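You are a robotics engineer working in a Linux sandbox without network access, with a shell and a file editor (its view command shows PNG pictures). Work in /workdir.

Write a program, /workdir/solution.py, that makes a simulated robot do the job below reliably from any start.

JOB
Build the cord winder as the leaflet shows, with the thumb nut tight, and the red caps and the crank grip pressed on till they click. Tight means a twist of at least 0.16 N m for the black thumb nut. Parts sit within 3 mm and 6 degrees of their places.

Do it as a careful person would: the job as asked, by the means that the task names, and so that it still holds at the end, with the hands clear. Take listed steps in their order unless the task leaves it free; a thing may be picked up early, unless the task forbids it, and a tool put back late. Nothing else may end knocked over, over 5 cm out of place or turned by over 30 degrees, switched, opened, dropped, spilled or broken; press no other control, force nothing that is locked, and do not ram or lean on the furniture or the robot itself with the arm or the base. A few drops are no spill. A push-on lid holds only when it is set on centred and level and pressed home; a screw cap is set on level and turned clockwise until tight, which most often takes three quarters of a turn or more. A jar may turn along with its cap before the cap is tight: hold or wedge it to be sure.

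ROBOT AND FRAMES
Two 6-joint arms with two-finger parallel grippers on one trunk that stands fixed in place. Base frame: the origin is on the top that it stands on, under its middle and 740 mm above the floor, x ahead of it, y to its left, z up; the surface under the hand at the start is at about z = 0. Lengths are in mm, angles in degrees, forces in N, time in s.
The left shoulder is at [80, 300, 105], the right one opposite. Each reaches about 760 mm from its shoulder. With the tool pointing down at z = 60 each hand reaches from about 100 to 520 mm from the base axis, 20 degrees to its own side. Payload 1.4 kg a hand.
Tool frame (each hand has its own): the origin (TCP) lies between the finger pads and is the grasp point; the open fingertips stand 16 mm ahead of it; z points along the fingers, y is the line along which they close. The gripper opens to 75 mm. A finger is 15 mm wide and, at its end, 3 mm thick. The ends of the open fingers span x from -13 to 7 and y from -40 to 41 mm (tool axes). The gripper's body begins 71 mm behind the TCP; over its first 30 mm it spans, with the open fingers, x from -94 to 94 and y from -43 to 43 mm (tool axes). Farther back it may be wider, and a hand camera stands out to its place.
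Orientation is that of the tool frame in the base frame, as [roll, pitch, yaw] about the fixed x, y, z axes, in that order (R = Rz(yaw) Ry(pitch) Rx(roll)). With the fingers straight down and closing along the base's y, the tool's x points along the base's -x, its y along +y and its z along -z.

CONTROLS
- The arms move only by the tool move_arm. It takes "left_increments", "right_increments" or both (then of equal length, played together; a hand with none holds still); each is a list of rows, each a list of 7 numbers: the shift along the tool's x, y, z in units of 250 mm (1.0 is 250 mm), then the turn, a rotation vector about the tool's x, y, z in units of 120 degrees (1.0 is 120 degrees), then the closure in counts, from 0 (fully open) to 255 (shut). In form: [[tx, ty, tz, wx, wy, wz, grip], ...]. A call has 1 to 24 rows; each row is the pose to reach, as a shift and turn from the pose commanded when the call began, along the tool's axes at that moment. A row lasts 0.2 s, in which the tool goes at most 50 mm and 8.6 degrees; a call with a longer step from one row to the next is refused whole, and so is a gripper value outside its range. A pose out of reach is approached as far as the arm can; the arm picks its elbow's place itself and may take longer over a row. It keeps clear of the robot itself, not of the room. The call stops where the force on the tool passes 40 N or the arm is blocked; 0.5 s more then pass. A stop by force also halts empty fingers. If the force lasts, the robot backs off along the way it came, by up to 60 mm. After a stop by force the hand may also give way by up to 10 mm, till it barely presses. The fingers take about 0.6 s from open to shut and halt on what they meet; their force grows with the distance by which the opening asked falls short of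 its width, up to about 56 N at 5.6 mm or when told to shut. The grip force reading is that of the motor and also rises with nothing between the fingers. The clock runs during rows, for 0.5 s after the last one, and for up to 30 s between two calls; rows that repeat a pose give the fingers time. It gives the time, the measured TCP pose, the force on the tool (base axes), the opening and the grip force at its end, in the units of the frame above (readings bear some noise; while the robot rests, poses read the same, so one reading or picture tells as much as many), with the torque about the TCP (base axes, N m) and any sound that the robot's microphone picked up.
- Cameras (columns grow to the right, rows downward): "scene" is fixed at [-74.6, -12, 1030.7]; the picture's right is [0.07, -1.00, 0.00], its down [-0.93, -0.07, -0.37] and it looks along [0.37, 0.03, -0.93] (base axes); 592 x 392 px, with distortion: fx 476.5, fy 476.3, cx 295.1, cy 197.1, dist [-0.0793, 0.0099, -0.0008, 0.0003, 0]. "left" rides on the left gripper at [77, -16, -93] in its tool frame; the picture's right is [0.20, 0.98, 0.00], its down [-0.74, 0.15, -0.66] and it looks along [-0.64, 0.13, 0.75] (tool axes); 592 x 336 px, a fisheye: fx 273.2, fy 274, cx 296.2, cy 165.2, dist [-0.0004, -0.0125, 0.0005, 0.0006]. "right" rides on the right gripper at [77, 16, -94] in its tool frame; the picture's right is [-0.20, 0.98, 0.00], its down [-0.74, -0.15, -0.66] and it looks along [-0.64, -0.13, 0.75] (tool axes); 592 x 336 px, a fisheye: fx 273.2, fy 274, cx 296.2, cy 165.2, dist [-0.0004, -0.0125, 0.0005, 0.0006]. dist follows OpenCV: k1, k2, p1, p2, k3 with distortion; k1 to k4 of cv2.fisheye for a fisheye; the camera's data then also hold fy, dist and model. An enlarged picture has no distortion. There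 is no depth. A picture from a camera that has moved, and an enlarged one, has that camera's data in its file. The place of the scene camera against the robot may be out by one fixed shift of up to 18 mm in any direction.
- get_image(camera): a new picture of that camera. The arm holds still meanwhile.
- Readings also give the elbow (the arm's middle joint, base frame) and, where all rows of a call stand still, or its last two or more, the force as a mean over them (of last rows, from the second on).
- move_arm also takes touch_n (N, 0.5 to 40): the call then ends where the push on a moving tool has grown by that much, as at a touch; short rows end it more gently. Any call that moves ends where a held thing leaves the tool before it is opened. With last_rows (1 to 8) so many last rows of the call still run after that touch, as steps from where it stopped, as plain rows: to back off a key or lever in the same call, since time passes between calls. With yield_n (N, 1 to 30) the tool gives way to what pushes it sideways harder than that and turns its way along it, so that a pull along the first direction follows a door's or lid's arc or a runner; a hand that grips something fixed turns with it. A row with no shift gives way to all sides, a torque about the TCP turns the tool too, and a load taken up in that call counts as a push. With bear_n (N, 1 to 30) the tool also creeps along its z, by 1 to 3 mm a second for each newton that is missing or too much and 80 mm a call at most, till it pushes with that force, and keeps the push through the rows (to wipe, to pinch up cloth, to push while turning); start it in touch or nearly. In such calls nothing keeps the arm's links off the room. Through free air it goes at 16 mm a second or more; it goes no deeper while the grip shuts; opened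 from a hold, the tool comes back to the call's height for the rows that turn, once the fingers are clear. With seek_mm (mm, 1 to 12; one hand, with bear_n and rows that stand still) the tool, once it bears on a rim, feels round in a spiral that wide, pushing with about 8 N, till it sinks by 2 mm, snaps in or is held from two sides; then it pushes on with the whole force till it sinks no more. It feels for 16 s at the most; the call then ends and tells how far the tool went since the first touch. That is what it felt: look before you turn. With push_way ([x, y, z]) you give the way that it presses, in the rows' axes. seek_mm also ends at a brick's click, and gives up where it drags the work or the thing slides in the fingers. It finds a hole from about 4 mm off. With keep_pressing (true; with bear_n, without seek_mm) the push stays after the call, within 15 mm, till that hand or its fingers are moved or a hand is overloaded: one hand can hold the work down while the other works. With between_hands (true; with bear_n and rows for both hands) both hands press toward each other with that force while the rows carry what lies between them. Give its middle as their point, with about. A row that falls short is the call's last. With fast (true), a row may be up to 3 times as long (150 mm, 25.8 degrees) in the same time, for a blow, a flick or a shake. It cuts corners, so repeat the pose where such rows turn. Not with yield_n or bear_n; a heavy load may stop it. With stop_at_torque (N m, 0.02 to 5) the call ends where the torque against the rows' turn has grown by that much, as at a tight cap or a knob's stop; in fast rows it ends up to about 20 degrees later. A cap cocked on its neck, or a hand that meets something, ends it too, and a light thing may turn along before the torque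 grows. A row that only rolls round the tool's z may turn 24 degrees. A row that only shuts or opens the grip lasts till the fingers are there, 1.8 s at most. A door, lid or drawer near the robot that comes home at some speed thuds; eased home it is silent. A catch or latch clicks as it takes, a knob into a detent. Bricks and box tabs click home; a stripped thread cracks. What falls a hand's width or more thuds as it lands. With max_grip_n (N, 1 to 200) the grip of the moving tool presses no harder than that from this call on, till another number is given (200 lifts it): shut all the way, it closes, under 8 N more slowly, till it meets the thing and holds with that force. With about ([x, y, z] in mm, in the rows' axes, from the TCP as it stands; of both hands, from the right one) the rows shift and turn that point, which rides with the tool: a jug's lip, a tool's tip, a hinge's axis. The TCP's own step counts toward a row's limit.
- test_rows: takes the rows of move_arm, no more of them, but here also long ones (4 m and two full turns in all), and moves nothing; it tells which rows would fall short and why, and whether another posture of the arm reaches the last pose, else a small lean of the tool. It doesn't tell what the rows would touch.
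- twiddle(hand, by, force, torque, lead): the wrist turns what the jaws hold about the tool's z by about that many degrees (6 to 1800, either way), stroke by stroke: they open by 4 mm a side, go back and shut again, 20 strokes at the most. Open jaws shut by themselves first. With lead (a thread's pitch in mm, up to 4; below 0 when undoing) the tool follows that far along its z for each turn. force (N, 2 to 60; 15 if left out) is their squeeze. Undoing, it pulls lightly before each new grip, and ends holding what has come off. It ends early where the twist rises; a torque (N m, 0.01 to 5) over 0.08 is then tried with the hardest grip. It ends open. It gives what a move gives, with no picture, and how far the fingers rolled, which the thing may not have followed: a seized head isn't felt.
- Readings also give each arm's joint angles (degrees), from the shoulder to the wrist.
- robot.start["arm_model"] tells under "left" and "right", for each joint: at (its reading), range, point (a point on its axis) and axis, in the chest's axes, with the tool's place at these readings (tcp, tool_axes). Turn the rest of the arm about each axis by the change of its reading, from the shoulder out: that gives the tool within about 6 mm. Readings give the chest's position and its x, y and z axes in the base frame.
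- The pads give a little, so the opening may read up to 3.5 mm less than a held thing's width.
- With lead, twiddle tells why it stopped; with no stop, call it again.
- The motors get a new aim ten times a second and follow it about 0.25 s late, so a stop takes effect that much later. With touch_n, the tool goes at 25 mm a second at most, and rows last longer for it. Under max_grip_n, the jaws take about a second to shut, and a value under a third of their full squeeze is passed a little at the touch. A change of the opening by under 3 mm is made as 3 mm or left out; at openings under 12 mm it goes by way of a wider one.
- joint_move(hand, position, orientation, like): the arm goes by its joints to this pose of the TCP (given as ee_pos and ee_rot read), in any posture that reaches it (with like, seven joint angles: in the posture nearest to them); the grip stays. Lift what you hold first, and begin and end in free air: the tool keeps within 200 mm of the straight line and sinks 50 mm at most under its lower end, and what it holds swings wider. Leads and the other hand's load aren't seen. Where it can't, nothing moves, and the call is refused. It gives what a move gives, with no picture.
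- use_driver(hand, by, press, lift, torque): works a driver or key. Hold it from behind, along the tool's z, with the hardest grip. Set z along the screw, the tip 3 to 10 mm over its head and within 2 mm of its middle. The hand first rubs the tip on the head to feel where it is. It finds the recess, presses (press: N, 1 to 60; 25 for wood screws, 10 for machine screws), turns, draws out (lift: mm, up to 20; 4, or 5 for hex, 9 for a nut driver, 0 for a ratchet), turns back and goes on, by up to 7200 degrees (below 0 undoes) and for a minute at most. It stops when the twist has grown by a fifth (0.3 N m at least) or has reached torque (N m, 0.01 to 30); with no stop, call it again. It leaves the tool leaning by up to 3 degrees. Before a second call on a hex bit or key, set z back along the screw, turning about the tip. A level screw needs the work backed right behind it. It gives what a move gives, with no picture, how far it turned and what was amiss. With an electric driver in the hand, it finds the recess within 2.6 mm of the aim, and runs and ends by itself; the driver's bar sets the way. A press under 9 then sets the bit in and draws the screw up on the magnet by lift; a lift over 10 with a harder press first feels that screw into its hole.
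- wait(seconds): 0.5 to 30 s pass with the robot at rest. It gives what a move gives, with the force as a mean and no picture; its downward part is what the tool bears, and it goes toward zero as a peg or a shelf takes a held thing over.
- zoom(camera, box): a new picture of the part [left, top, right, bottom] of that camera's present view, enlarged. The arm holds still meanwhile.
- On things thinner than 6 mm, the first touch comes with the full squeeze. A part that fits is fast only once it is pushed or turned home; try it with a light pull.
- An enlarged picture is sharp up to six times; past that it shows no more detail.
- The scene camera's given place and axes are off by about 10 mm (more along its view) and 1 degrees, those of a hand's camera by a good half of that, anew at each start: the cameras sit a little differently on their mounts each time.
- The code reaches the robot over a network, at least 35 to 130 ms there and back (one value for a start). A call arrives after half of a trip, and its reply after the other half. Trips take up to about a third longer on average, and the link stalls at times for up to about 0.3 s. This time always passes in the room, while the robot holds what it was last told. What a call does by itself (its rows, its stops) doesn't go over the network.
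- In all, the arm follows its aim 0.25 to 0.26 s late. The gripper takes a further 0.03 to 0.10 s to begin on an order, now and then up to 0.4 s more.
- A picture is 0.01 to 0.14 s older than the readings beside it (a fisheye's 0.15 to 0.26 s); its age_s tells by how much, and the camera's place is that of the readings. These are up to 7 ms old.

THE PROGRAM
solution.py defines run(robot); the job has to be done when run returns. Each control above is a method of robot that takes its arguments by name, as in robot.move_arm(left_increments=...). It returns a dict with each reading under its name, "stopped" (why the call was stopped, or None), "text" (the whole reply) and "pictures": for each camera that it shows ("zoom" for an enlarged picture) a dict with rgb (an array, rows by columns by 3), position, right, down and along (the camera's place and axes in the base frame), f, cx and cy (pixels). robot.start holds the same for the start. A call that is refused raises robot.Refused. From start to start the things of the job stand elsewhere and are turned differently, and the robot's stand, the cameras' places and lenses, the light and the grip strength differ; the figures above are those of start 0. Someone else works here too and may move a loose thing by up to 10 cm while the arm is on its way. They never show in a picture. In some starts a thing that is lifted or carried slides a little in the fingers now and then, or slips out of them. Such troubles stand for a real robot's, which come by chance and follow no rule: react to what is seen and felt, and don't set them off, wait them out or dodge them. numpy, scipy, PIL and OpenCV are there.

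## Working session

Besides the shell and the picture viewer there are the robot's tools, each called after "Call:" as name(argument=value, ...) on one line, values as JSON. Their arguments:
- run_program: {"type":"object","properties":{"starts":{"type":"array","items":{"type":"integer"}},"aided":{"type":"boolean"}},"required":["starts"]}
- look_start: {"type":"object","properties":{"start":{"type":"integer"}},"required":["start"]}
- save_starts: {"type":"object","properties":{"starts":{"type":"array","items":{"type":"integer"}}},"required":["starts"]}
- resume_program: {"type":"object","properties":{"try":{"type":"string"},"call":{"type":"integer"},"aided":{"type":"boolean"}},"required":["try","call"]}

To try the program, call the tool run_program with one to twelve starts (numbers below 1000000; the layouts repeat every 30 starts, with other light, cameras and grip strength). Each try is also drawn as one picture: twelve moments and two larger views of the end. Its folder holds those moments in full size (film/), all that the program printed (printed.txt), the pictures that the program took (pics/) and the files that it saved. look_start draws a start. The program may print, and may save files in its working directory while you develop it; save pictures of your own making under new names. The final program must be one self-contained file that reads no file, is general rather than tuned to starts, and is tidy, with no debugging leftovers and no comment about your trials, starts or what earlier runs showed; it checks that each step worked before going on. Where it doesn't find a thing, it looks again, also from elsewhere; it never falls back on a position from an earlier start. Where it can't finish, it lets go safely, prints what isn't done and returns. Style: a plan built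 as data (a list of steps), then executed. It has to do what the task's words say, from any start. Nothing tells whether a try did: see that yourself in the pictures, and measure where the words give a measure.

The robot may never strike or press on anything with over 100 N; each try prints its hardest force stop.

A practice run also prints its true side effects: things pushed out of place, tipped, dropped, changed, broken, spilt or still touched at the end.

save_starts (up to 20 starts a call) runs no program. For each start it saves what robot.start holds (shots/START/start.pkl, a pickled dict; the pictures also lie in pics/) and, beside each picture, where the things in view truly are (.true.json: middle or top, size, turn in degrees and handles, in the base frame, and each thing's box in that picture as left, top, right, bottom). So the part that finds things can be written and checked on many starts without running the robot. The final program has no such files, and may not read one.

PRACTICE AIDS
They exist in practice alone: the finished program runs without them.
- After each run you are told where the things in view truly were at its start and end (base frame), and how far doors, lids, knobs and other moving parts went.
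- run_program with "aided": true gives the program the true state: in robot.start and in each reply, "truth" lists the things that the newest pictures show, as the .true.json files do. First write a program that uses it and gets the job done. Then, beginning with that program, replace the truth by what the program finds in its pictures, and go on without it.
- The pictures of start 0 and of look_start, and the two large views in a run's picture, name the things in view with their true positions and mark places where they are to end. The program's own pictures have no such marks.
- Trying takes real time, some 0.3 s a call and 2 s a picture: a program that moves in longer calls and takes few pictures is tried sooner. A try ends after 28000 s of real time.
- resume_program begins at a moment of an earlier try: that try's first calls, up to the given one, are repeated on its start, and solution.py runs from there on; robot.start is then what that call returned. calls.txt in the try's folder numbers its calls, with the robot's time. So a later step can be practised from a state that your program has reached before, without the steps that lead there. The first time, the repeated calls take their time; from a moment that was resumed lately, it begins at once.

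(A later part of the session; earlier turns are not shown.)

```bash
cd /workdir && cat src/c_vision.py src/d_arm.py
```

```text
# ------------------------------------------------------------------ pictures

def ramp(values, zero, one):
    return np.clip((values - zero) / (one - zero), 0, 1)


# How much a pixel looks like each colour, from the logarithms of its red and blue over its
# green and of its brightness, all against the grey of the table.
COLOURS = {
    "red": lambda r, b, v: ramp(r, 0.4, 0.9) * ramp(b, -0.6, -0.35),
    "orange": lambda r, b, v: ramp(r, 0.25, 0.4) * ramp(b, -0.4, -0.75),
    "yellow": lambda r, b, v: ramp(r, 0.42, 0.3) * ramp(r, -0.25, -0.1) * ramp(b, -0.45, -0.9),
    "blue": lambda r, b, v: ramp(b, 0.2, 0.45) * ramp(r, -0.1, -0.3),
    "green": lambda r, b, v: ramp(r, -0.45, -0.7) * ramp(b, -0.33, -0.5),
    "plate": lambda r, b, v: ramp(r, -0.1, -0.24) * ramp(b, 0.1, 0.0) * ramp(b, -0.65, -0.45),
    "white": lambda r, b, v: ramp(v, 0.04, 0.16) * ramp(np.hypot(r, b), 0.3, 0.2),
    "grey": lambda r, b, v: ramp(v, -0.15, -0.35) * ramp(v, -1.7, -1.3) * ramp(np.hypot(r, b), 0.3, 0.18),
    "black": lambda r, b, v: ramp(v, -0.6, -1.0) * ramp(np.hypot(r, b), 0.4, 0.25),
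}


def table_grey(rgb):
    """The logarithm of the table's colour in a picture that shows much of it."""
    logs = np.log(rgb[::4, ::4].reshape(-1, 3) + 4.0)
    plain = logs[(np.ptp(logs, axis=1) < 0.3) & (logs[:, 1] > math.log(70))]
    return np.median(plain, axis=0)


def sample(image, pixels):
    """The image at an array of (column, row) places."""
    flat = np.nan_to_num(pixels.reshape(-1, 2)).astype(np.float32)
    padded = np.resize(flat, (len(flat) // 512 + 1, 512, 2))
    values = cv2.remap(image, padded, None, cv2.INTER_LINEAR, borderMode=cv2.BORDER_REPLICATE)
    return values.reshape(-1, *image.shape[2:])[:len(flat)].reshape(pixels.shape[:-1] + image.shape[2:])


class View:
    """An enlarged picture, the pose of its camera and the bodies of the hand that carries it."""

    def __init__(self, picture, camera, hand, grey):
        self.image = cv2.GaussianBlur(picture["rgb"].astype(np.float32), (0, 0), 0.8)
        self.focal, self.middle = picture["f"], np.array([picture["cx"], picture["cy"]])
        self.size = np.array(self.image.shape[1::-1])
        self.camera, self.hand, self.grey, self.maps = camera, hand, grey, {}

    def local(self, points):
        return (points - self.camera[:3, 3]) @ self.camera[:3, :3]

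    def project(self, points):
        local = self.local(points)
        return self.focal * local[..., :2] / np.maximum(local[..., 2:], 1e-3) + self.middle

    def rays(self, pixels):
        flat = (np.atleast_2d(pixels) - self.middle) / self.focal
        return unit(np.c_[flat, np.ones(len(flat))] @ self.camera[:3, :3].T)

    def shows(self, pixels, border=0):
        return np.all((pixels > border) & (pixels < self.size - 1 - border), axis=-1)

    def scale(self, points):
        """Pixels to a millimetre at these points; none behind the camera."""
        depth = self.local(points)[..., 2]
        return self.focal / np.maximum(depth, 20) * (depth > 20)

    def near(self, body, others, reach=10.0):
        """Those of the others that may lie before or behind the body, or within reach of that."""
        def box(corners, margin):
            pixels = self.project(corners)
            return pixels.min(0) - margin, pixels.max(0) + margin

        low, high = box(body.corners(), reach * self.scale(body.pose[:3, 3]))
        boxes = [box(other.corners(), 0) for other in others]
        return [other for other, (first, last) in zip(others, boxes) if np.all((first < high) & (last > low))]

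    def clarity(self, body, others):
        """How well the view shows the body: its scale, lessened by what is hidden or out of the picture."""
        points = body.cloud()
        points = points[::len(points) // 60 + 1]
        pixels = self.project(points)
        if not self.shows(pixels).any():
            return 0.0
        reach = self.cast(self.near(body, others + self.hand), pixels)[0]
        seen = self.shows(pixels, 4) & (reach > np.linalg.norm(points - self.camera[:3, 3], axis=1) - 3)
        return self.scale(points).mean() * seen.mean() ** 4

    def colour(self, name):
        """For each pixel, how much it looks like the named colour (0 to 1)."""
        if name not in self.maps:
            logs = np.log(self.image + 4) - self.grey
            red, blue, value = logs[..., 0] - logs[..., 1], logs[..., 2] - logs[..., 1], logs[..., 1]
            if name in ("white", "grey"):
                value = value - self.shade(value, np.hypot(red, blue))
            self.maps[name] = COLOURS[name](red, blue, value).astype(np.float32)
        return self.maps[name]

    def shade(self, value, tint):
        """The slowly changing brightness of the bare table."""
        bare = ((tint < 0.1) & (value > -0.45) & (value < 0.2))[::8, ::8].astype(np.float32)
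        width = max(6.0, self.focal / 80)
        total = cv2.GaussianBlur(bare * value[::8, ::8].astype(np.float32), (0, 0), width)
        return cv2.resize(total / (cv2.GaussianBlur(bare, (0, 0), width) + 0.02), tuple(self.size))

    def cover(self, bodies, grow=0):
        """A mask of the pixels that the bodies take up."""
        mask = np.zeros(self.image.shape[:2], np.uint8)
        for body in bodies:
            for solid in body.solids:
                points = carry(body.pose, solid.points)
                points = points[self.local(points)[:, 2] > 5]
                if len(points) > 2:
                    corners = np.clip(self.project(points), -20000, 20000).round().astype(np.int32)
                    cv2.fillConvexPoly(mask, cv2.convexHull(corners), 1)
        return cv2.dilate(mask, np.ones((2 * grow + 1, 2 * grow + 1), np.uint8))

    def cast(self, bodies, pixels):
        """For each pixel, the distance to the first solid behind it and that solid's number."""
        rays = self.rays(pixels)
        reach, owner, number = np.full(len(rays), np.inf), np.full(len(rays), -1), 0
        for body in bodies:
            origin, turned = carry(inverse(body.pose), self.camera[:3, 3]), rays @ body.pose[:3, :3]
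            for solid in body.solids:
                run = solid.entry(origin, turned) - (2.5 if solid.colour == "hole" else 0)
                owner[run < reach] = number
                reach = np.minimum(reach, run)
                number += 1
        return reach, owner


class Outline:
    """Places on the edges of the targets that a view should show, with their outward normals."""

    def __init__(self, view, targets, others, gap=4.0):
        solids = [(body, solid) for body in targets + others for solid in body.solids]
        own = sum(len(body.solids) for body in targets)
        rows = np.vstack([np.empty((0, 8))] + [self.trace(view, body, solid, number, gap)
                                               for number, (body, solid) in enumerate(solids[:own])
                                               if solid.colour])
        rows = rows[view.shows(view.project(rows[:, :3]), 4) & (view.local(rows[:, :3])[:, 2] > 10)]
        pixels, normals = view.project(rows[:, :3]), rows[:, 3:5]
        reach, owner = view.cast(targets + others, np.vstack([pixels - normals, pixels + 2 * normals]))
        colours = np.array([solid.colour or "" for _, solid in solids] + ["none"])
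        inner, outer = colours[owner].reshape(2, -1)
        behind = reach[len(rows):] - np.linalg.norm(rows[:, :3] - view.camera[:3, 3], axis=1)
        crease = (rows[:, 6] > 0) & (owner[len(rows):] == rows[:, 5])
        border = (behind > 2) | ((inner != outer) & (behind > -3) & (owner[len(rows):] < own))
        keep = (owner[:len(rows)] == rows[:, 5]) & (crease | ((rows[:, 6] == 0) & border))
        self.points, self.normals, self.pixels = rows[keep, :3], normals[keep], pixels[keep]
        self.solid, self.edge = rows[keep, 5].astype(int), rows[keep, 7]
        self.inner, self.outer = inner[keep], outer[keep]

    @staticmethod
    def trace(view, body, solid, number, gap):
        eye = carry(inverse(body.pose), view.camera[:3, 3])
        facing = (solid.faces[:, :3] @ eye + solid.faces[:, 3] > 0)[solid.edge_faces]
        crease = facing.all(1)
        chosen = np.flatnonzero((facing[:, 0] != facing[:, 1]) | (crease & solid.creased))
        first, second = solid.points[solid.edges[chosen].T]
        across = np.cross(unit(first - eye), unit(second - eye))
        lengths = view.focal * np.linalg.norm(across, axis=1)
        starts = np.r_[0, np.cumsum(lengths)]
        marks = np.arange(gap / 2, starts[-1], gap)
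        edge = np.searchsorted(starts, marks) - 1
        along = (marks - starts[edge]) / lengths[edge]
        points = first[edge] + (second - first)[edge] * along[:, None]
        outward = across[edge] * np.sign(np.sum(across[edge] * (points - solid.centre), axis=1))[:, None]
        normals = unit((outward @ body.pose[:3, :3].T @ view.camera[:3, :3])[:, :2])
        return np.c_[carry(body.pose, points), normals, np.full(len(marks), number),
                     crease[chosen][edge], chosen[edge] + along]

    def profiles(self, image, steps):
        """The image along each normal, averaged a little along the edge."""
        lines = self.pixels[:, None] + self.normals[:, None] * steps[:, None]
        tangents = (self.normals[:, ::-1] * [-1, 1])[:, None]
        return sum(sample(image, lines + tangents * side) for side in (-1.5, 0, 1.5)) / 3

    def offsets(self, view, window, by_colour):
        """How far out the picture's edge lies at each place, and whether one was found there."""
        pitch = max(0.5, window / 12)
        steps = np.arange(-round(window / pitch) - 2, round(window / pitch) + 3) * pitch
        if by_colour:
            strength = np.zeros((len(self.pixels), len(steps) - 4))
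            for name in set(self.inner) & set(COLOURS):
                chosen = (self.inner == name) & (self.outer != name)
                level = self.profiles(view.colour(name), steps)[chosen]
                strength[chosen] = level[:, :-4] - level[:, 4:]
            least = 0.2
        else:
            level = self.profiles(view.image, steps)
            strength = np.linalg.norm(level[:, 4:] - level[:, :-4], axis=2)
            least = 3.0 + 0.02 * level.mean(axis=(1, 2))
        steps = steps[2:-2]
        before, at, after = strength[:, :-2], strength[:, 1:-1], strength[:, 2:]
        merit = np.where((at >= before) & (at > after), at * np.exp(-(steps[1:-1] / window) ** 2), 0)
        best = np.arange(len(merit)), merit.argmax(1)
        bend = np.minimum(before[best] - 2 * at[best] + after[best], -1e-6)
        fine = np.clip(0.5 * (before[best] - after[best]) / bend, -0.5, 0.5)
        return steps[1:-1][best[1]] + fine * pitch, (merit[best] > 0) & (at[best] > least)

    def gradients(self, view):
        """Pixels along each normal for a millimetre's shift of its place."""
        local = view.local(self.points)
        away = -np.sum(self.normals * local[:, :2], axis=1) / local[:, 2]
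        return (view.focal / local[:, 2:] * np.c_[self.normals, away]) @ view.camera[:3, :3].T


def narrowing(widest):
    """Windows for the rounds of a fit, from the widest down to a few pixels."""
    return [widest * 0.64 ** k for k in range(8) if widest * 0.64 ** k > 4]


# How much larger or smaller than its model a solid may look at close range.
SLACK = 0.15


class Fit:
    """The rigid move that brings targets onto their edges in one or more views.

    shots: (view, targets, others) each; spread: how far the move about centre may go (mm for
    the shift, degrees for the turn); windows: pixels searched in each round, first by colour
    and then by contrast; axes: a pose along whose axes the spread is given; slack: how much
    larger or smaller than its model each solid may look (mm).
    """

    def __init__(self, shots, centre, spread, colour_windows=(), windows=(5, 4, 3, 2.5, 2, 2), axes=np.eye(4),
                 slack=0.01):
        self.centre, self.move = centre, np.eye(4)
        turned = np.kron(np.eye(2), axes[:3, :3])
        prior = turned @ np.diag(1 / np.r_[spread[:3], np.radians(spread[3:])] ** 2) @ turned.T
        rounds = [(window, True) for window in colour_windows] + [(window, False) for window in windows]
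        for window, by_colour in rounds:
            slopes, offsets, found, noise = self.measure(shots, window, by_colour)
            step, pull = np.zeros((2, slopes.shape[1]))
            stiffness = np.eye(len(step)) / slack ** 2
            stiffness[:6, :6], pull[:6] = prior, prior @ step_of(self.move, centre)
            for limit in window * np.array([1.2, 0.9, 0.7]):
                misfit = offsets - slopes @ step
                weights = found * np.clip(1 - (misfit / limit) ** 2, 0, 1) ** 2 / noise ** 2
                information = slopes.T @ (slopes * weights[:, None])
                step = np.linalg.solve(information + stiffness, slopes.T @ (weights * offsets) - pull)
            self.move = motion(step[:6], carry(self.move, centre)) @ self.move
        self.information, self.count = information[:6, :6], len(found)
        self.matched = found & (np.abs(offsets - slopes @ step) < 1.2 * noise)
        self.quality = self.matched.sum() / (self.count + 5.0)

    def measure(self, shots, window, by_colour):
        columns, self.outlines = [], []
        for view, targets, others in shots:
            outline = Outline(view, [body.moved(self.move) for body in targets], others)
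            gradients = outline.gradients(view)
            scales = np.linalg.norm(gradients, axis=1)
            growth = np.eye(sum(len(body.solids) for body in targets))[outline.solid] * scales[:, None]
            slopes = np.c_[gradients, np.cross(outline.points - carry(self.move, self.centre), gradients), growth]
            noise = np.hypot(0.3 * window, 0.06 * scales)
            columns.append((slopes, *outline.offsets(view, window, by_colour), noise))
            self.outlines.append(outline)
        return [np.concatenate(column) for column in zip(*columns)]


def search(view, targets, others, centre, reach, level):
    """The shift, within reach, at which the targets best match the view in edges and colour.

    With level the shift is horizontal, else square to the line of sight.
    """
    outline = Outline(view, targets, others)
    if len(outline.pixels) < 12:
        return np.eye(4)
    scale = view.focal / view.local(centre)[2]
    coarse = max(1, round(np.ptp(outline.pixels, axis=0).max() / 60))
    half = int(reach * scale / coarse) + 1

    def shrunk(image):
        image = image[:view.size[1] // coarse * coarse, :view.size[0] // coarse * coarse]
        return cv2.resize(image, None, fx=1 / coarse, fy=1 / coarse, interpolation=cv2.INTER_AREA)

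    hidden = shrunk(view.cover(view.hand, coarse).astype(np.float32)) > 0

    def total(image, pixels):
        image = cv2.copyMakeBorder(np.where(hidden, 0.3, image), *[half + 4] * 4, cv2.BORDER_CONSTANT, value=0.3)
        cells = np.round((pixels + 0.5) / coarse - 0.5).astype(int) + 4
        return sum(image[y:y + 2 * half + 1, x:x + 2 * half + 1] for x, y in cells)

    logs = shrunk(np.log(view.image + 12))
    across, down = cv2.Sobel(logs, -1, 1, 0) / 8, cv2.Sobel(logs, -1, 0, 1) / 8
    slopes = [np.linalg.norm(math.cos(angle) * across + math.sin(angle) * down, axis=2)
              for angle in np.arange(6) * math.pi / 6]
    facing = np.round(np.arctan2(outline.normals[:, 1], outline.normals[:, 0]) * 6 / math.pi).astype(int) % 6
    score = np.zeros((2 * half + 1, 2 * half + 1))
    for k in range(6):
        edges = np.tanh(np.maximum(slopes[k] - 0.7 * slopes[k - 3], 0) / 0.06)
        score += total(edges + cv2.dilate(edges, np.ones((3, 3))), outline.pixels[facing == k])
    for name in set(outline.inner) & set(COLOURS):
        chosen = (outline.inner == name) & (outline.outer != name)
        colour, inward = shrunk(view.colour(name)), 2.5 * coarse * outline.normals[chosen]
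        score += 1.5 * total(colour, outline.pixels[chosen] - inward)
        score += total(1 - colour, outline.pixels[chosen] + inward)
    row, column = np.unravel_index(score.argmax(), score.shape)
    ray = view.rays(view.project(centre) + coarse * np.array([column - half, row - half]))[0]
    offset = centre - view.camera[:3, 3]
    run = offset[2] / min(ray[2], -0.05) if level else np.linalg.norm(offset)
    return shift(*(run * ray - offset))


# ------------------------------------------------------------------ one arm

# How far each joint trails its command while it slides (degrees).
JOINT_LAG = np.array([0.15, 0.45, 0.4, 0.3, 0.22, 0.2])
# The stiffness of each joint's servo (N m a radian).
JOINT_STIFFNESS = np.array([80, 80, 80, 11, 11, 11])
# How far a joint is sent back before a small move, so that it doesn't stick (degrees).
RUN_UP = 1.3
# How far the arm's calibration may go: its stand (shift, turn), joints 2 to 6, the hand (shift, turn)
# and the lean of its foot.
CALIBRATION_SPREAD = np.array([60, 60, 5, 20, 1, 1, 3, 3, 3, 1.5, 1.5, 2, 0.3, 0.3, 0.3, 0.4, 1.2])


class Trouble(Exception):
    """A step didn't work out; the text says what was seen or felt."""


class Arm:
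    """Moves one arm in the working frame and takes pictures with its camera."""

    def __init__(self, robot, name):
        self.robot, self.name, self.side = robot, name, SIDES[name]
        self.reply, self.lens = robot.start, robot.start["pictures"][name]
        self.aim, self.rest = self.reading(), self.joints
        self.bias, self.grip, self.heard = np.zeros(6), 0, ""
        camera = shift(*self.lens["position"])
        axes = np.array([self.lens[axis] for axis in ("right", "down", "along")]).T
        camera[:3, :3] = Rotation.from_matrix(axes).as_matrix()
        self.set_mount(inverse(self.aim) @ camera)
        self.grey = table_grey(self.lens["rgb"])
        self.set_calibration(np.zeros(len(CALIBRATION_SPREAD)))
        self.load = None

    def set_mount(self, mount):
        self.mount, self.solids = mount, PALM + camera_solids(mount)

    def set_calibration(self, values):
        self.calibration = values
        foot = np.array([60, 300 * self.side, 0])
        leaning = motion(np.radians([0, 0, 0, *values[15:], 0]), foot)
        self.stand = inverse(shift(*values[:3]) @ spin(2, values[3])) @ leaning
        self.foot = carry(self.stand, foot)[:2]
        self.offsets = np.r_[0, values[4:9]]
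        self.hand = motion(np.r_[values[9:12], np.radians(values[12:15])], np.zeros(3))

    def correct(self, move, view):
        """Takes the arm, and the view that it has just taken, to be off by this move hereabouts."""
        self.stand = move @ self.stand
        view.camera, view.hand = move @ view.camera, [body.moved(move) for body in view.hand]

    def reading(self):
        pose = shift(*self.reply[self.name + "_ee_pos"])
        pose[:3, :3] = Rotation.from_euler("xyz", self.reply[self.name + "_ee_rot"], degrees=True).as_matrix()
        return pose

    @property
    def joints(self):
        return solve_joints(self.side, self.reading())

    @property
    def opening(self):
        return self.reply[self.name + "_width"]

    @property
    def tool(self):
        return self.tool_at(self.joints)

    def tool_at(self, q):
        return self.stand @ links(self.side, q + self.offsets)[-1] @ self.hand

    def joints_for(self, tool):
        return solve_joints(self.side, inverse(self.stand) @ tool @ inverse(self.hand)) - self.offsets

    def bearing_to(self, point):
        """The direction in which the arm points when it reaches for the point."""
        return heading(point[:2] - self.foot)

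    def reach_to(self, point):
        return np.linalg.norm(point[:2] - self.foot)

    def rows(self, poses):
        steps = [step_of(inverse(self.aim) @ pose, np.zeros(3)) for pose in poses]
        return {self.name + "_increments":
                [[*(step[:3] / 250).tolist(), *(np.degrees(step[3:]) / 120).tolist(), self.grip] for step in steps]}

    def unfolded(self, joints):
        """Whether the arm keeps clear of itself at these joint angles, with some to spare."""
        poses = [links(self.side, q + [0, -1.5, 1.5, 0, 0, 0])[-1] for q in joints if q[2] > 122]
        return not poses or "fall short" not in self.robot.test_rows(**self.rows(poses))["text"]

    def command(self, path, **options):
        """Sends the joint angles of the path as rows. A stop on torque is told; any other is trouble."""
        poses = [links(self.side, q)[-1] for q in path]
        for first in range(0, len(poses), 24):
            self.reply = self.robot.move_arm(**self.rows(poses[first:first + 24]), **options)
            self.heard += str(self.reply.get("heard") or "")
            self.aim = poses[first:first + 24][-1]
            dbg('HEARD', self.reply["heard"]) if self.reply.get("heard") else None
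            stopped = self.reply["stopped"] or ("out of reach" in self.reply["text"] and "out of reach")
            if stopped:
                dbg('STOPPED', stopped, self.opening, self.heard, self.tool[:3, 3], self.reply['text'] if 'reach' in stopped else '')
                self.aim, self.rest = self.reading(), self.joints
                if "torque grew" in stopped:
                    return False
                raise Trouble(f"the {self.name} arm was stopped: {stopped}")
        return True

    def follow(self, waypoints, pace=30.0, free=True, **options):
        """Goes through joint waypoints by at most pace mm a row, making up for the joints' lag."""
        start = self.joints
        path, last = [], solve_joints(self.side, self.aim)
        for before, q in zip([start] + waypoints, waypoints):
            goal = q + self.bias + JOINT_LAG * np.clip((q - before) / 0.25, -1, 1)
            path += self.between(last, goal, pace)
            last = goal
        self.rest = waypoints[-1] + self.bias
        done = self.command(path + [last], **options)
        if done and free:
            moved = np.abs(waypoints[-1] - ([start] + waypoints)[-2]) > 0.8
            error = np.clip(waypoints[-1] - self.joints, -1.5, 1.5)
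            self.bias = np.clip(self.bias + np.where(moved, 0.2, 0.05) * error, -0.7, 0.7)
        return done

    def relax(self):
        """Stops pushing: the aim comes back to where the arm is."""
        self.follow([self.joints], free=False)

    def nudge(self, turns):
        """Turns some joints by small angles while the others stay."""
        self.rest = self.rest + turns
        goal = self.rest + JOINT_LAG * np.sign(turns)
        self.command([goal - RUN_UP * np.sign(turns)] * 3 + [goal] * 2)

    def plunge(self, point, depth):
        """Lowers a point that rides with the tool by a turn of the shoulder alone."""
        shoulder = np.eye(6)[1]
        start, self.rest = self.rest, self.rest - shoulder * depth / self.slopes(point)[2, 1]
        way = self.rest - start + shoulder * JOINT_LAG
        self.command([start + way * share for share in (0, 0.25, 0.45, 0.65, 0.85, 1, 1)])

    def push(self, point, force):
        """Sets the servos so that a point of the tool, which is in touch, pushes with this force (N)."""
        torques = force @ np.degrees(self.slopes(point)) / 1000
        goal = self.rest + np.degrees(torques / JOINT_STIFFNESS)
        self.command(self.between(solve_joints(self.side, self.aim), goal, 5.0) + [goal])

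    def slopes(self, point):
        """How far a point that rides with the tool goes for a degree of each joint."""
        q, local = self.joints, carry(inverse(self.tool), point)
        return np.array([carry(self.tool_at(q + turn), local) - point for turn in np.eye(6)]).T

    def between(self, first, last, pace):
        """Evenly spaced joint angles after first and up to last, no row longer than pace."""
        count = 1
        while True:
            path = [first + (last - first) * k / count for k in range(count + 1)]
            poses = [links(self.side, q)[-1] for q in path]
            steps = np.array([step_of(inverse(a) @ b, np.zeros(3)) for a, b in zip(poses, poses[1:])])
            longest = max(np.linalg.norm(steps[:, :3], axis=1).max() / pace,
                          np.degrees(np.linalg.norm(steps[:, 3:], axis=1).max()) / min(8.0, 2 + pace / 4))
            if longest <= 1:
                return path[1:]
            count = max(count + 1, int(count * longest))

    def line(self, goal, pace=10.0, free=True, **options):
        """Takes the tool straight to the goal."""
        start = self.tool
        step = step_of(goal @ inverse(start), start[:3, 3])
        count = int(max(np.linalg.norm(step[:3]) / 25, np.degrees(np.linalg.norm(step[3:])) / 8)) + 1
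        waypoints = [self.joints_for(motion(step * k / count, start[:3, 3]) @ start) for k in range(1, count + 1)]
        if min(map(joint_room, waypoints)) < -3:
            raise Trouble(f"the {self.name} arm can't reach that far")
        return self.follow(waypoints, pace, free, **options)

    def settle(self, goal, within, tries=4):
        """Goes to the goal and corrects till the tool is within so many mm of it."""
        for _ in range(tries):
            self.line(goal)
            if np.linalg.norm(self.tool[:3, 3] - goal[:3, 3]) < within:
                return

    def set_opening(self, opening, **options):
        self.grip = int(round(255 * (1 - np.clip(opening / FULL_OPENING, 0, 1))))
        self.command([solve_joints(self.side, self.aim)] * 2, **options)

    def grips(self, kind):
        return abs(self.opening + 1 - kind.width) < 3

    def pixels(self, points):
        """Where points of the working frame lie in the camera's plain picture."""
        local = carry(inverse(self.tool @ self.mount), np.atleast_2d(points))
        angle = np.minimum(np.arctan2(np.hypot(local[:, 0], local[:, 1]), local[:, 2]), 1.3)
        bent = angle * (1 + np.polyval([*self.lens["dist"][::-1], 0], angle ** 2))
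        flat = unit(local[:, :2]) * bent[:, None]
        return flat * [self.lens["f"], self.lens["fy"]] + [self.lens["cx"], self.lens["cy"]]

    def view(self, box):
        """An enlarged picture of the box."""
        reply = self.robot.zoom(camera=self.name, box=[float(edge) for edge in box])
        tool = self.tool
        hand = fingers(tool, self.opening) + [Body(PALM, tool)]
        return View(reply["pictures"]["zoom"], tool @ self.mount, hand, self.grey)

    def view_of(self, points, margin=8.0):
        """An enlarged picture that takes in the points, as far as the camera sees them."""
        size = np.array(self.lens["rgb"].shape[1::-1])
        pixels = np.clip(self.pixels(points), 0, size)
        low, high = pixels.min(0), pixels.max(0)
        half = np.clip((high - low).max() / 2 + margin, 45, size[1] / 2)
        middle = np.clip((low + high) / 2, half, size - half)
        return self.view(np.r_[middle - half, middle + half])

    def calibrate_camera(self):
        """Finds the camera's place on the hand from pictures of the fingers; tells whether it has."""
        views = []
        for opening in (FULL_OPENING, FULL_OPENING / 2):
            self.set_opening(opening)
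            views.append(self.view((150, 70, 440, 336)))
        self.grey = table_grey(views[0].image)
        for view in views:
            view.grey = self.grey
        tool, shots = self.tool, []
        for view in views:
            to_last = views[-1].camera @ inverse(view.camera)
            view.camera = views[-1].camera
            shots.append((view, [body.moved(to_last) for body in view.hand[:2]], []))
        fit = Fit(shots, views[-1].camera[:3, 3], [8, 8, 8, 0.5, 0.5, 0.5], (60, 45, 30, 20, 14, 10, 7))
        dbg('camera', self.name, 'q %.2f' % fit.quality)
        if fit.quality > 0.5:
            self.set_mount(inverse(fit.move @ tool) @ tool @ self.mount)
        return fit.quality > 0.5
```

```bash
cd /workdir && cat src/e_table.py src/f_survey.py
```

```text
# ------------------------------------------------------------------ what is on the table

class Part(Body):
    """A part of the kit; steps holds the steps of the plan that have been done with it."""

    def __init__(self, kind, pose):
        super().__init__(kind.solids, pose)
        self.kind, self.steps, self.merit = kind, [], 1.0

    @property
    def fitted(self):
        return bool(self.steps)

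    @property
    def fallen(self):
        return self.kind is not self.kind.upright

    @property
    def middle(self):
        return carry(self.pose, (0, 0, self.kind.height / 2))


def about_shaft(degrees):
    return motion([0, 0, 0, 0, 0, math.radians(degrees)], np.r_[SHAFT, 0])


class Table:
    """The things that are known to be there."""

    def __init__(self):
        self.plate, self.leaflet, self.parts, self.hints = None, None, [], []

    def lose(self, part):
        """Forgets a part, but not where it was."""
        self.parts.remove(part)
        self.hints.append(part.pose[:3, 3])

    def missing(self):
        counts = [(kind, kind.count - sum(part.kind.upright is kind for part in self.parts)) for kind in KINDS]
        return [(kind, count) for kind, count in counts if count > 0]

    def bodies(self, but=()):
        return [body for body in (self.plate, self.leaflet, *self.parts) if body and body not in but]

    def floors(self):
        """The flat pieces on which a part may have come to rest."""
        discs = [part for part in self.parts if part.kind.marks]
        return [Body(body.solids[:1], body.pose) for body in (TABLE_TOP, self.plate, *discs)]

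    def loose(self, kind):
        return [part for part in self.parts if part.kind.upright is kind and not part.fitted]

    def fitted(self, kind):
        return [part for part in self.parts if part.kind is kind and part.fitted]

    def reel(self):
        """The fitted parts that turn together on the shaft."""
        return [part for kind in (ORANGE, PEG, YELLOW, GRIP) for part in self.fitted(kind)]

    def turn_reel(self, degrees):
        for part in self.reel():
            part.pose = about_shaft(degrees) @ part.pose

    def cloud(self, but=()):
        return np.vstack([np.empty((0, 3))] + [body.cloud() for body in self.bodies(but)])


# ------------------------------------------------------------------ finding a way

TRAVEL_FLOOR, TRAVEL_ROOM = 68.0, 14.0


def hand_bodies(arm, tool, opening):
    return fingers(tool, opening) + fingers(tool, opening, WEBS) + [Body(arm.solids, tool)]


def clearance(arm, q, opening, cloud, load=None):
    """How near the hand at these joint angles, with a load (in the tool's frame), comes to the cloud."""
    tool = arm.tool_at(q)
    bodies = hand_bodies(arm, tool, opening) + ([load.moved(tool)] if load else [])
    bodies.append(Body([WRIST_MOTOR], arm.stand @ links(arm.side, q + arm.offsets)[3]))
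    cloud = cloud[np.abs(cloud[:, :2] - tool[:2, 3]).max(1) < 230]
    room = FAR
    for body in bodies:
        lowest = min(carry(body.pose, solid.points)[:, 2].min() for solid in body.solids)
        points = carry(inverse(body.pose), cloud[cloud[:, 2] > lowest - FAR])
        room = min(room, *(solid.distance(points) for solid in body.solids))
    return room


def lowest_point(arm, q, opening, load=None):
    tool = arm.tool_at(q)
    return min(body.corners()[:, 2].min()
               for body in hand_bodies(arm, tool, opening) + ([load.moved(tool)] if load else []))


def leaning_out(arm, tool):
    """Joint angles for the tool, leaned outward as far as the wrist's range makes it necessary."""
    bearing = math.radians(arm.bearing_to(tool[:3, 3]))
    axis = np.array([math.sin(bearing), -math.cos(bearing), 0])
    for extra in np.radians(np.arange(0, 50, 2)):
        q = arm.joints_for(motion(np.r_[0, 0, 0, axis * extra], tool[:3, 3]) @ tool)
        if joint_room(q) > 0:
            return q
    return None


def route(arm, goal, cloud):
    """Joint waypoints to the goal that keep clear of things: up, over and down, as low as will do."""
    start, end = arm.joints, arm.joints_for(goal)
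    if joint_room(end) < -2:
        raise Trouble(f"the {arm.name} arm can't reach there")
    ends = [arm.tool, goal]
    rooms = [clearance(arm, q, arm.opening, cloud, arm.load) for q in (start, end)]
    rooms = [min(TRAVEL_ROOM, room - 3) if room > 0 else -FAR for room in rooms]

    def rise(tool, height):
        return [leaning_out(arm, shift(z=z - tool[2, 3]) @ tool)
                for z in np.linspace(tool[2, 3], height, int(max(height - tool[2, 3], 0) / 20 + 1.9))[1:]]

    def shortfall(q, wanted):
        return wanted - clearance(arm, q, arm.opening, cloud, arm.load)

    best = None
    for height in np.arange(min(tool[2, 3] for tool in ends), 290, 20):
        up, down = rise(ends[0], height), rise(ends[1], height)
        if any(q is None for q in up + down):
            break
        first, last = ([start] + up)[-1], ([end] + down)[-1]
        over = [first] + arm.between(first, last, 15.0)
        faults = [shortfall(q, rooms[0]) for q in up] + [shortfall(q, rooms[1]) for q in down]
        for q in over:
            way = [np.linalg.norm(arm.tool_at(q)[:2, 3] - tool[:2, 3]) for tool in ends]
            wanted = min(TRAVEL_ROOM, *(max(room, 3) + 0.2 * far for room, far in zip(rooms, way)))
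            faults.append(shortfall(q, wanted) + FAR * (shortfall(q, 0) > 0))
            if min(way) > 25:
                faults.append(TRAVEL_FLOOR - lowest_point(arm, q, arm.opening, arm.load))
        if best is None or max(faults) < best[0]:
            best = max(faults), up + ([end] + down)[::-1]
        if best[0] <= 0:
            break
    if best is None or best[0] > TRAVEL_ROOM - 5:
        raise Trouble(f"there is no free way for the {arm.name} arm")
    return best[1]


def travel(arm, table, goal):
    arm.set_calibration(arm.calibration)
    arm.follow(route(arm, goal, table.cloud()), pace=22.0 if arm.load else 38.0)


def lookout(arm, point, swing, tilt, height):
    """A pose within reach, as near to the wanted one as can be, with the point in view below the fingertips."""
    changes = [(more, up) for more in range(-45, 31, 3) for up in range(-60, 31, 10) if height + up >= 120]
    for more, up in sorted(changes, key=lambda change: abs(change[0]) + abs(change[1]) / 2):
        tool = hand_pose((0, 0, height + up), arm.bearing_to(np.array(point)) + swing, tilt + more)
        camera = (tool @ arm.mount)[:3, 3]
        sight = tool[:3, :3] @ unit(np.array([-0.42, arm.side * 0.1, 1]))
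        tool = shift(*(np.array(point) - camera - sight * (point[2] - camera[2]) / sight[2])) @ tool
        if sight[2] < -0.3 and joint_room(arm.joints_for(tool)) > 1 and arm.reach_to(tool[:3, 3]) > 165:
            return tool
    raise Trouble(f"the {arm.name} arm can't get a view of that place")


# ------------------------------------------------------------------ calibrating an arm on the plate

WIDE_BOX = (128, 0, 464, 336)
# Where to look for the plate (robot's frame, for the left arm), and the views of it that fix the
# arm's calibration: (swing, tilt, height).
PLATE_GUESSES = [(330, -30), (330, 120), (330, -170), (220, 0)]
PLATE_VIEWS = [(0, 22, 185), (-35, 25, 185), (35, 25, 185), (0, 42, 175), (15, 30, 235), (-15, 12, 175)]


def spot_plate(view):
    """The plate's rough pose in a view that shows most of it, else None."""
    seen = view.cover(view.hand, 6) == 0
    evidence = (seen * (view.colour("plate") * (1 - view.colour("green")) - 0.4)).astype(np.float32)
    cells = np.stack(np.meshgrid(np.arange(-100, 101) * 4.0, np.arange(-100, 101) * 4.0, [18.0]), -1)[:, :, 0]
    best = (0.25, None)
    for yaw in range(-90, 90, 4):
        frame = shift(300) @ spin(2, yaw)
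        pixels = view.project(carry(frame, cells))
        score = cv2.blur(sample(evidence, pixels) * view.shows(pixels), (33, 65), borderType=cv2.BORDER_CONSTANT)
        if score.max() > best[0]:
            row, column = np.unravel_index(score.argmax(), score.shape)
            best = score.max(), frame @ shift(*cells[row, column, :2])
    return best[1]


def fit_plate(view, pose, spread, colour_windows):
    fit = Fit([(view, [Body(PLATE, pose)], view.hand)], pose[:3, 3], spread, colour_windows)
    return fit, fit.move @ pose


def solve_arm(arm, sights):
    """Calibrates the arm so that the cameras' poses agree with the sights of the plate.

    A sight holds joint angles, the camera's pose as seen from the plate and that pose's weight.
    """
    def misfit(values):
        arm.set_calibration(values)
        errors = [weight @ step_of(arm.tool_at(q) @ arm.mount @ inverse(camera), camera[:3, 3])
                  for q, camera, weight in sights]
        return np.r_[np.ravel(errors), (values - usual) / CALIBRATION_SPREAD]

    usual = np.r_[arm.calibration[:2], 0, arm.calibration[3], np.zeros(13)]
    arm.set_calibration(least_squares(misfit, arm.calibration, loss="soft_l1", max_nfev=30).x)


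def sight_of(q, view, fit, pose):
    """What a fit of the plate tells about the camera that took the view."""
    lever = np.eye(6)
    lever[:3, 3:] = np.cross(view.camera[:3, 3] - pose[:3, 3], np.eye(3))
    lever = np.kron(np.eye(2), pose[:3, :3].T) @ lever
    doubt = lever @ np.linalg.inv(fit.information / 20 + 1e-6 * np.eye(6)) @ lever.T
    doubt += np.diag(np.r_[[0.8] * 3, np.radians([0.15] * 3)] ** 2)
    return q, inverse(pose) @ view.camera, np.linalg.inv(np.linalg.cholesky(doubt))


def find_plate(arm, swing):
    """Ties the arm's frame to the plate by a view that leaves no doubt about which way round it lies."""
    arm.set_calibration(np.zeros(len(CALIBRATION_SPREAD)))
    for x, y in PLATE_GUESSES:
        place = x, y * arm.side
        for more in (0, 15, -15):
            travel(arm, Table(), lookout(arm, (*place, 15), (swing + more) * arm.side, 35, 195))
            view = arm.view(WIDE_BOX)
            pose = spot_plate(view)
            if pose is None:
                break
            fits = [fit_plate(view, pose @ spin(2, turn), [25, 25, 20, 5, 5, 6], (40, 30, 22, 15, 10, 7, 5))
                    for turn in (0, 180)]
            (rival, _), (fit, pose) = sorted(fits, key=lambda pair: pair[0].quality)
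            dbg('find plate', arm.name, '%.2f %.2f' % (fit.quality, rival.quality), pose[:3, 3])
            if fit.quality > max(0.5, rival.quality + 0.15):
                sight = sight_of(arm.joints, view, fit, pose)
                arm.set_calibration(np.r_[pose[:2, 3], 0, heading(pose[:2, 0]), np.zeros(13)])
                solve_arm(arm, [sight])
                return [(arm.joints, view)], [sight]
            place = pose[:2, 3]
    raise Trouble(f"the {arm.name} camera doesn't find the base plate")


def retaken(arm, q, view):
    """The view with its camera and hand where the arm's present calibration puts them."""
    move = arm.tool_at(q) @ arm.mount @ inverse(view.camera)
    view.camera, view.hand = move @ view.camera, [body.moved(move) for body in view.hand]
    return view


def view_plate(arm, table, shots, sights):
    """Adds views of the plate from several sides to the shots, and calibrates the arm as it goes."""
    for swing, tilt, height in PLATE_VIEWS:
        travel(arm, table, lookout(arm, (0, 0, 20), swing * arm.side, tilt, height))
        view = arm.view_of(table.plate.corners(), 20)
        shots.append((arm.joints, view))
        fit, pose = fit_plate(view, np.eye(4), [10, 10, 10, 2, 2, 2], (30, 20, 14, 9, 6))
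        if fit.quality > 0.45:
            sights.append(sight_of(arm.joints, view, fit, pose))
            solve_arm(arm, sights)
    return shots


def reconcile(arm, shots):
    """Calibrates the arm on all the shots together; tells whether enough of them agree."""
    fits = [(q, view, *fit_plate(retaken(arm, q, view), np.eye(4), [1, 1, 1, 0.2, 0.2, 0.2], (6,)))
            for q, view in shots]
    sights = [sight_of(*entry) for entry in fits if entry[2].quality > 0.55]
    dbg('plate q', np.array([entry[2].quality for entry in fits]))
    if len(sights) >= 4:
        solve_arm(arm, sights)
    return len(sights) >= 4


def calibrate_arm(arm, table):
    """Finds where the arm stands from the plate and how far its joints are off; gives the views."""
    table.plate = Body(PLATE, np.eye(4))
    for swing in (0, 20, -20):
        shots = view_plate(arm, table, *find_plate(arm, swing))
        if all(reconcile(arm, shots) for _ in range(2)):
            return [retaken(arm, q, view) for q, view in shots]
    raise Trouble(f"the {arm.name} arm's views of the plate don't agree")


# ------------------------------------------------------------------ finding the leaflet and the parts

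def find_leaflet(views, table):
    """The leaflet, from the places where its white margin is brighter than what lies around it."""
    half = LEAFLET_WIDTH / 2
    edge = np.array([(0, y, 0) for y in np.linspace(4 - half, half - 4, 14)]
                    + [(0, side * half, z) for side in (1, -1) for z in range(8, 80, 12)])
    outward = np.where(edge[:, 2:] > 0, np.sign(edge) * [0, 1, 0], -UP)
    probes = carry(LEAFLET_LEAN, edge + outward * np.array([-4, 5, 16])[:, None, None])
    covers = [view.cover(view.hand + [table.plate], 3) for view in views]

    def best_of(xs, ys, yaw):
        places = np.array([(x, y, 0) for x in xs for y in ys])
        points = carry(spin(2, yaw), probes) + places[:, None, None]
        total, seen = 0.0, 1.0
        for view, cover in zip(views, covers):
            pixels = view.project(points)
            level = np.log(sample(view.image[..., 1], pixels) + 4)
            weight = ((sample(cover, pixels) == 0) & view.shows(pixels)).all(1)
            total += weight * np.clip((level[:, 0] - level[:, 1:].max(1)) / 0.15, -0.3, 1)
            seen += weight
        scores = (total / seen).mean(1)
        return scores.max(), *places[scores.argmax(), :2], yaw

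    _, x, y, yaw = max(best_of(range(160, 340, 6), range(-220, 221, 8), yaw) for yaw in range(-9, 10, 3))
    score, x, y, yaw = max(best_of(x + np.arange(-8, 9, 2), y + np.arange(-12, 13, 3), yaw + more)
                           for more in range(-2, 3))
    dbg('leaflet', score, x, y, yaw)
    return Body(LEAFLET, shift(x, y) @ spin(2, yaw)) if score > 0.25 else None


def turned_to_marks(view, kind, pose, others):
    """The pose of a disc, turned about its axis so that studs, holes and pin lie where its face has blots."""
    face = view.cover([Body(kind.solids[:1], pose @ np.diag([0.95, 0.95, 1, 1]))]) > view.cover(others, 3)
    if not face.any():
        return pose
    shade = np.log(view.image[..., 0] + 4)
    blots = np.maximum(1 - view.colour(kind.colour), ramp(np.median(shade[face]) - shade, 0.35, 0.7))
    blots = cv2.GaussianBlur(np.where(face, blots, 0.15).astype(np.float32), (0, 0), 0.8 * view.scale(pose[:3, 3]))
    points = np.array([0.7 * corner + 0.3 * mark.centre for mark in kind.marks
                       for corner in mark.points[::len(mark.points) // 12]])
    points[:, 2] = np.maximum(points[:, 2], DISC_TOP)
    turns = np.arange(-180, 180)
    pixels = view.project(np.array([carry(pose @ spin(2, turn), points) for turn in turns]))
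    scores = np.where(view.shows(pixels), sample(blots, pixels), 0.15).mean(1) - 0.03 * (np.abs(turns) > 20)
    return pose @ spin(2, turns[scores.argmax()])


def rising(bodies, level):
    """Those pieces of the bodies that rise above the level."""
    pieces = [Body([solid], body.pose) for body in bodies for solid in body.solids]
    return [piece for piece in pieces if piece.corners()[:, 2].max() > level + 2]


def likeness(view, part, others):
    """How fully the part's colour fills its place in the view without spilling over its outline."""
    own, band = view.cover([part]), max(2, round(3 * view.scale(part.middle)))
    free = view.cover(rising(others, part.pose[2, 3]), 2) == 0
    inside, outside = free & (own > 0), free & (view.cover([part], band) > view.cover([part], 1))
    colour = view.colour(part.kind.colour)
    return colour[inside].sum() / (inside.sum() + 20) - colour[outside].sum() / (outside.sum() + 20)


def fit_resting(view, part, others, reach):
    """The part where it rests according to the view, within reach of where it was thought to be."""
    others = view.near(part, others + view.hand, reach)
    pose = search(view, [part], others, part.middle, reach, True) @ part.pose
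    part = Part(part.kind, turned_to_marks(view, part.kind, pose, others) if part.kind.marks else pose)
    turn = 3 if part.kind.marks or part.kind.lying else 0.01
    scale = view.scale(part.middle)
    fit = Fit([(view, [part], others)], part.middle, [5, 5, 1, 0.01, 0.01, turn],
              narrowing(scale * max(3, part.kind.radius / 9)) + [4], narrowing(1.2 * scale) + [4, 3, 2.5])
    part = Part(part.kind, fit.move @ part.pose)
    part.merit = fit.quality * likeness(view, part, others)
    return part


FAIR_MERIT = 0.22


def recognise(views, postures, place, others):
    """The part near the place, in that one of the postures which the clearest views bear out best."""
    views = sorted(views, key=lambda view: -view.clarity(Part(postures[0], shift(*place)), others))[:3]
    parts = [fit_resting(view, Part(posture, shift(*place) @ spin(2, yaw)), others, 25)
             for posture in postures for yaw in range(0, 360, 20 if posture.lying else 360)
             for view in views[:1 if posture.lying else 3]]
    return max(parts, key=lambda part: part.merit - 0.1 * part.fallen)


def find_parts(views, postures, floor, known, count):
    """Up to count parts of one kind that the views show on the floor, beside the known bodies."""
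    kind, low, high = postures[0], floor.corners().min(0), floor.corners().max(0)
    places = np.stack(np.meshgrid(np.arange(low[0], high[0], 3), np.arange(low[1], high[1], 3), high[2]), -1)[:, :, 0]
    cells = places + UP * np.mean([posture.solids[0].centre[2] for posture in postures])
    pixels = [view.project(cells) for view in views]
    weights = [view.shows(at) * view.scale(cells) for view, at in zip(views, pixels)]
    colours = [sample(view.colour(kind.colour), at) for view, at in zip(views, pixels)]

    def mask(bodies):
        for view, at, weight in zip(views, pixels, weights):
            weight *= 1 - sample(view.cover(bodies + view.hand, 4), at)

    mask(rising(known, high[2]))
    found, untried, size = [], floor.covers(places).astype(float), int(kind.radius / 2)
    for _ in range(count + 7):
        votes = sum(weight * colour for weight, colour in zip(weights, colours)) / (sum(weights) + 0.8)
        votes = (cv2.blur(votes, (size, size)) - cv2.blur(votes, (3 * size, 3 * size))) * untried
        cell = np.unravel_index(votes.argmax(), votes.shape)
        if votes[cell] < 0.12 or len(found) == count:
            break
        part = recognise(views, postures, places[cell], known + found)
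        dbg(kind.name, round(votes[cell], 2), places[cell], part.pose[:2, 3], round(part.merit, 2), part.fallen * ('lying %.0f' % heading(part.pose[:2, 0]) if part.kind.lying else 'upside down'))
        untried *= np.linalg.norm(places - places[cell], axis=2) > kind.radius
        if part.merit > FAIR_MERIT + 0.1 * (part.fallen or high[2] > 0):
            found.append(part)
            mask([part])
    for view in views:
        view.maps.clear()
    return found


# Places to look at for loose parts (for the left arm): x, y and the hand's tilt.
LOOKOUTS = [(130, 120, 30), (150, 240, 25), (130, 370, 20), (-70, 320, 5)]
MIRROR_Y = 60.0


def park(arm, table):
    goal = shift(*arm.foot) @ spin(2, 25 * arm.side) @ hand_pose((215, 0, 175), 0, 10)
    if np.linalg.norm(arm.tool[:3, 3] - goal[:3, 3]) > 25:
        travel(arm, table, goal)


def make_room(arms, table, arm):
    for other in arms:
        if other is not arm:
            park(other, table)


def lookouts(arm):
    return [(np.array([x, y if arm.side > 0 else MIRROR_Y - y, 0]), tilt) for x, y, tilt in LOOKOUTS]


def look_around(arm, table):
    views = []
    for point, tilt in lookouts(arm):
        travel(arm, table, lookout(arm, point, 0, tilt, 180))
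        views.append(arm.view(WIDE_BOX))
    park(arm, table)
    return views


def find_missing(arms, table):
    """Looks for the parts whose place isn't known: where they were last, then all over the table."""
    looks = [(min(arms, key=lambda arm: arm.reach_to(point)), point, swing, 25)
             for swing in (0, 35, -35) for point in table.hints]
    near_first = sorted(arms, key=lambda arm: sum(arm.reach_to(point) for point in table.hints))
    looks += [(arm, point, swing, tilt) for swing in (0, 30) for arm in near_first for point, tilt in lookouts(arm)]
    views = []
    for arm, point, swing, tilt in looks:
        if not table.missing():
            table.hints = []
            return
        try:
            make_room(arms, table, arm)
            travel(arm, table, lookout(arm, point, swing, tilt, 180))
        except Trouble:
            continue
        arm.set_opening(0)
        views = views[-2:] + [arm.view(WIDE_BOX)]
        for floor in table.floors():
            for kind, count in table.missing():
                table.parts += find_parts(views, kind.postures, floor, table.bodies(), count)


# Poses (for the left arm) in which a camera is calibrated on the fingers: the place, the bearing and the tilt.
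FINGER_POSES = [((300, 380, 150), 25, 8), ((240, 420, 170), 45, 5), ((330, 300, 190), 0, 15)]


def calibrate_camera(arm, table):
    for (x, y, z), bearing, tilt in FINGER_POSES:
        travel(arm, table, hand_pose((x, y * arm.side, z), bearing * arm.side, tilt))
        if arm.calibrate_camera():
            return
    raise Trouble(f"the {arm.name} camera doesn't show the fingers where they should be")


def survey(arms, table):
    views = []
    for arm in arms:
        calibrate_camera(arm, table)
    for arm in arms:
        arm.set_opening(0)
        views += calibrate_arm(arm, table) + look_around(arm, table)
        dbg(arm.name, arm.calibration)
    table.leaflet = find_leaflet(views, table)
    for kind in KINDS:
        table.parts += find_parts(views, [kind], TABLE_TOP, table.bodies(), kind.count)
    find_missing(arms, table)
```

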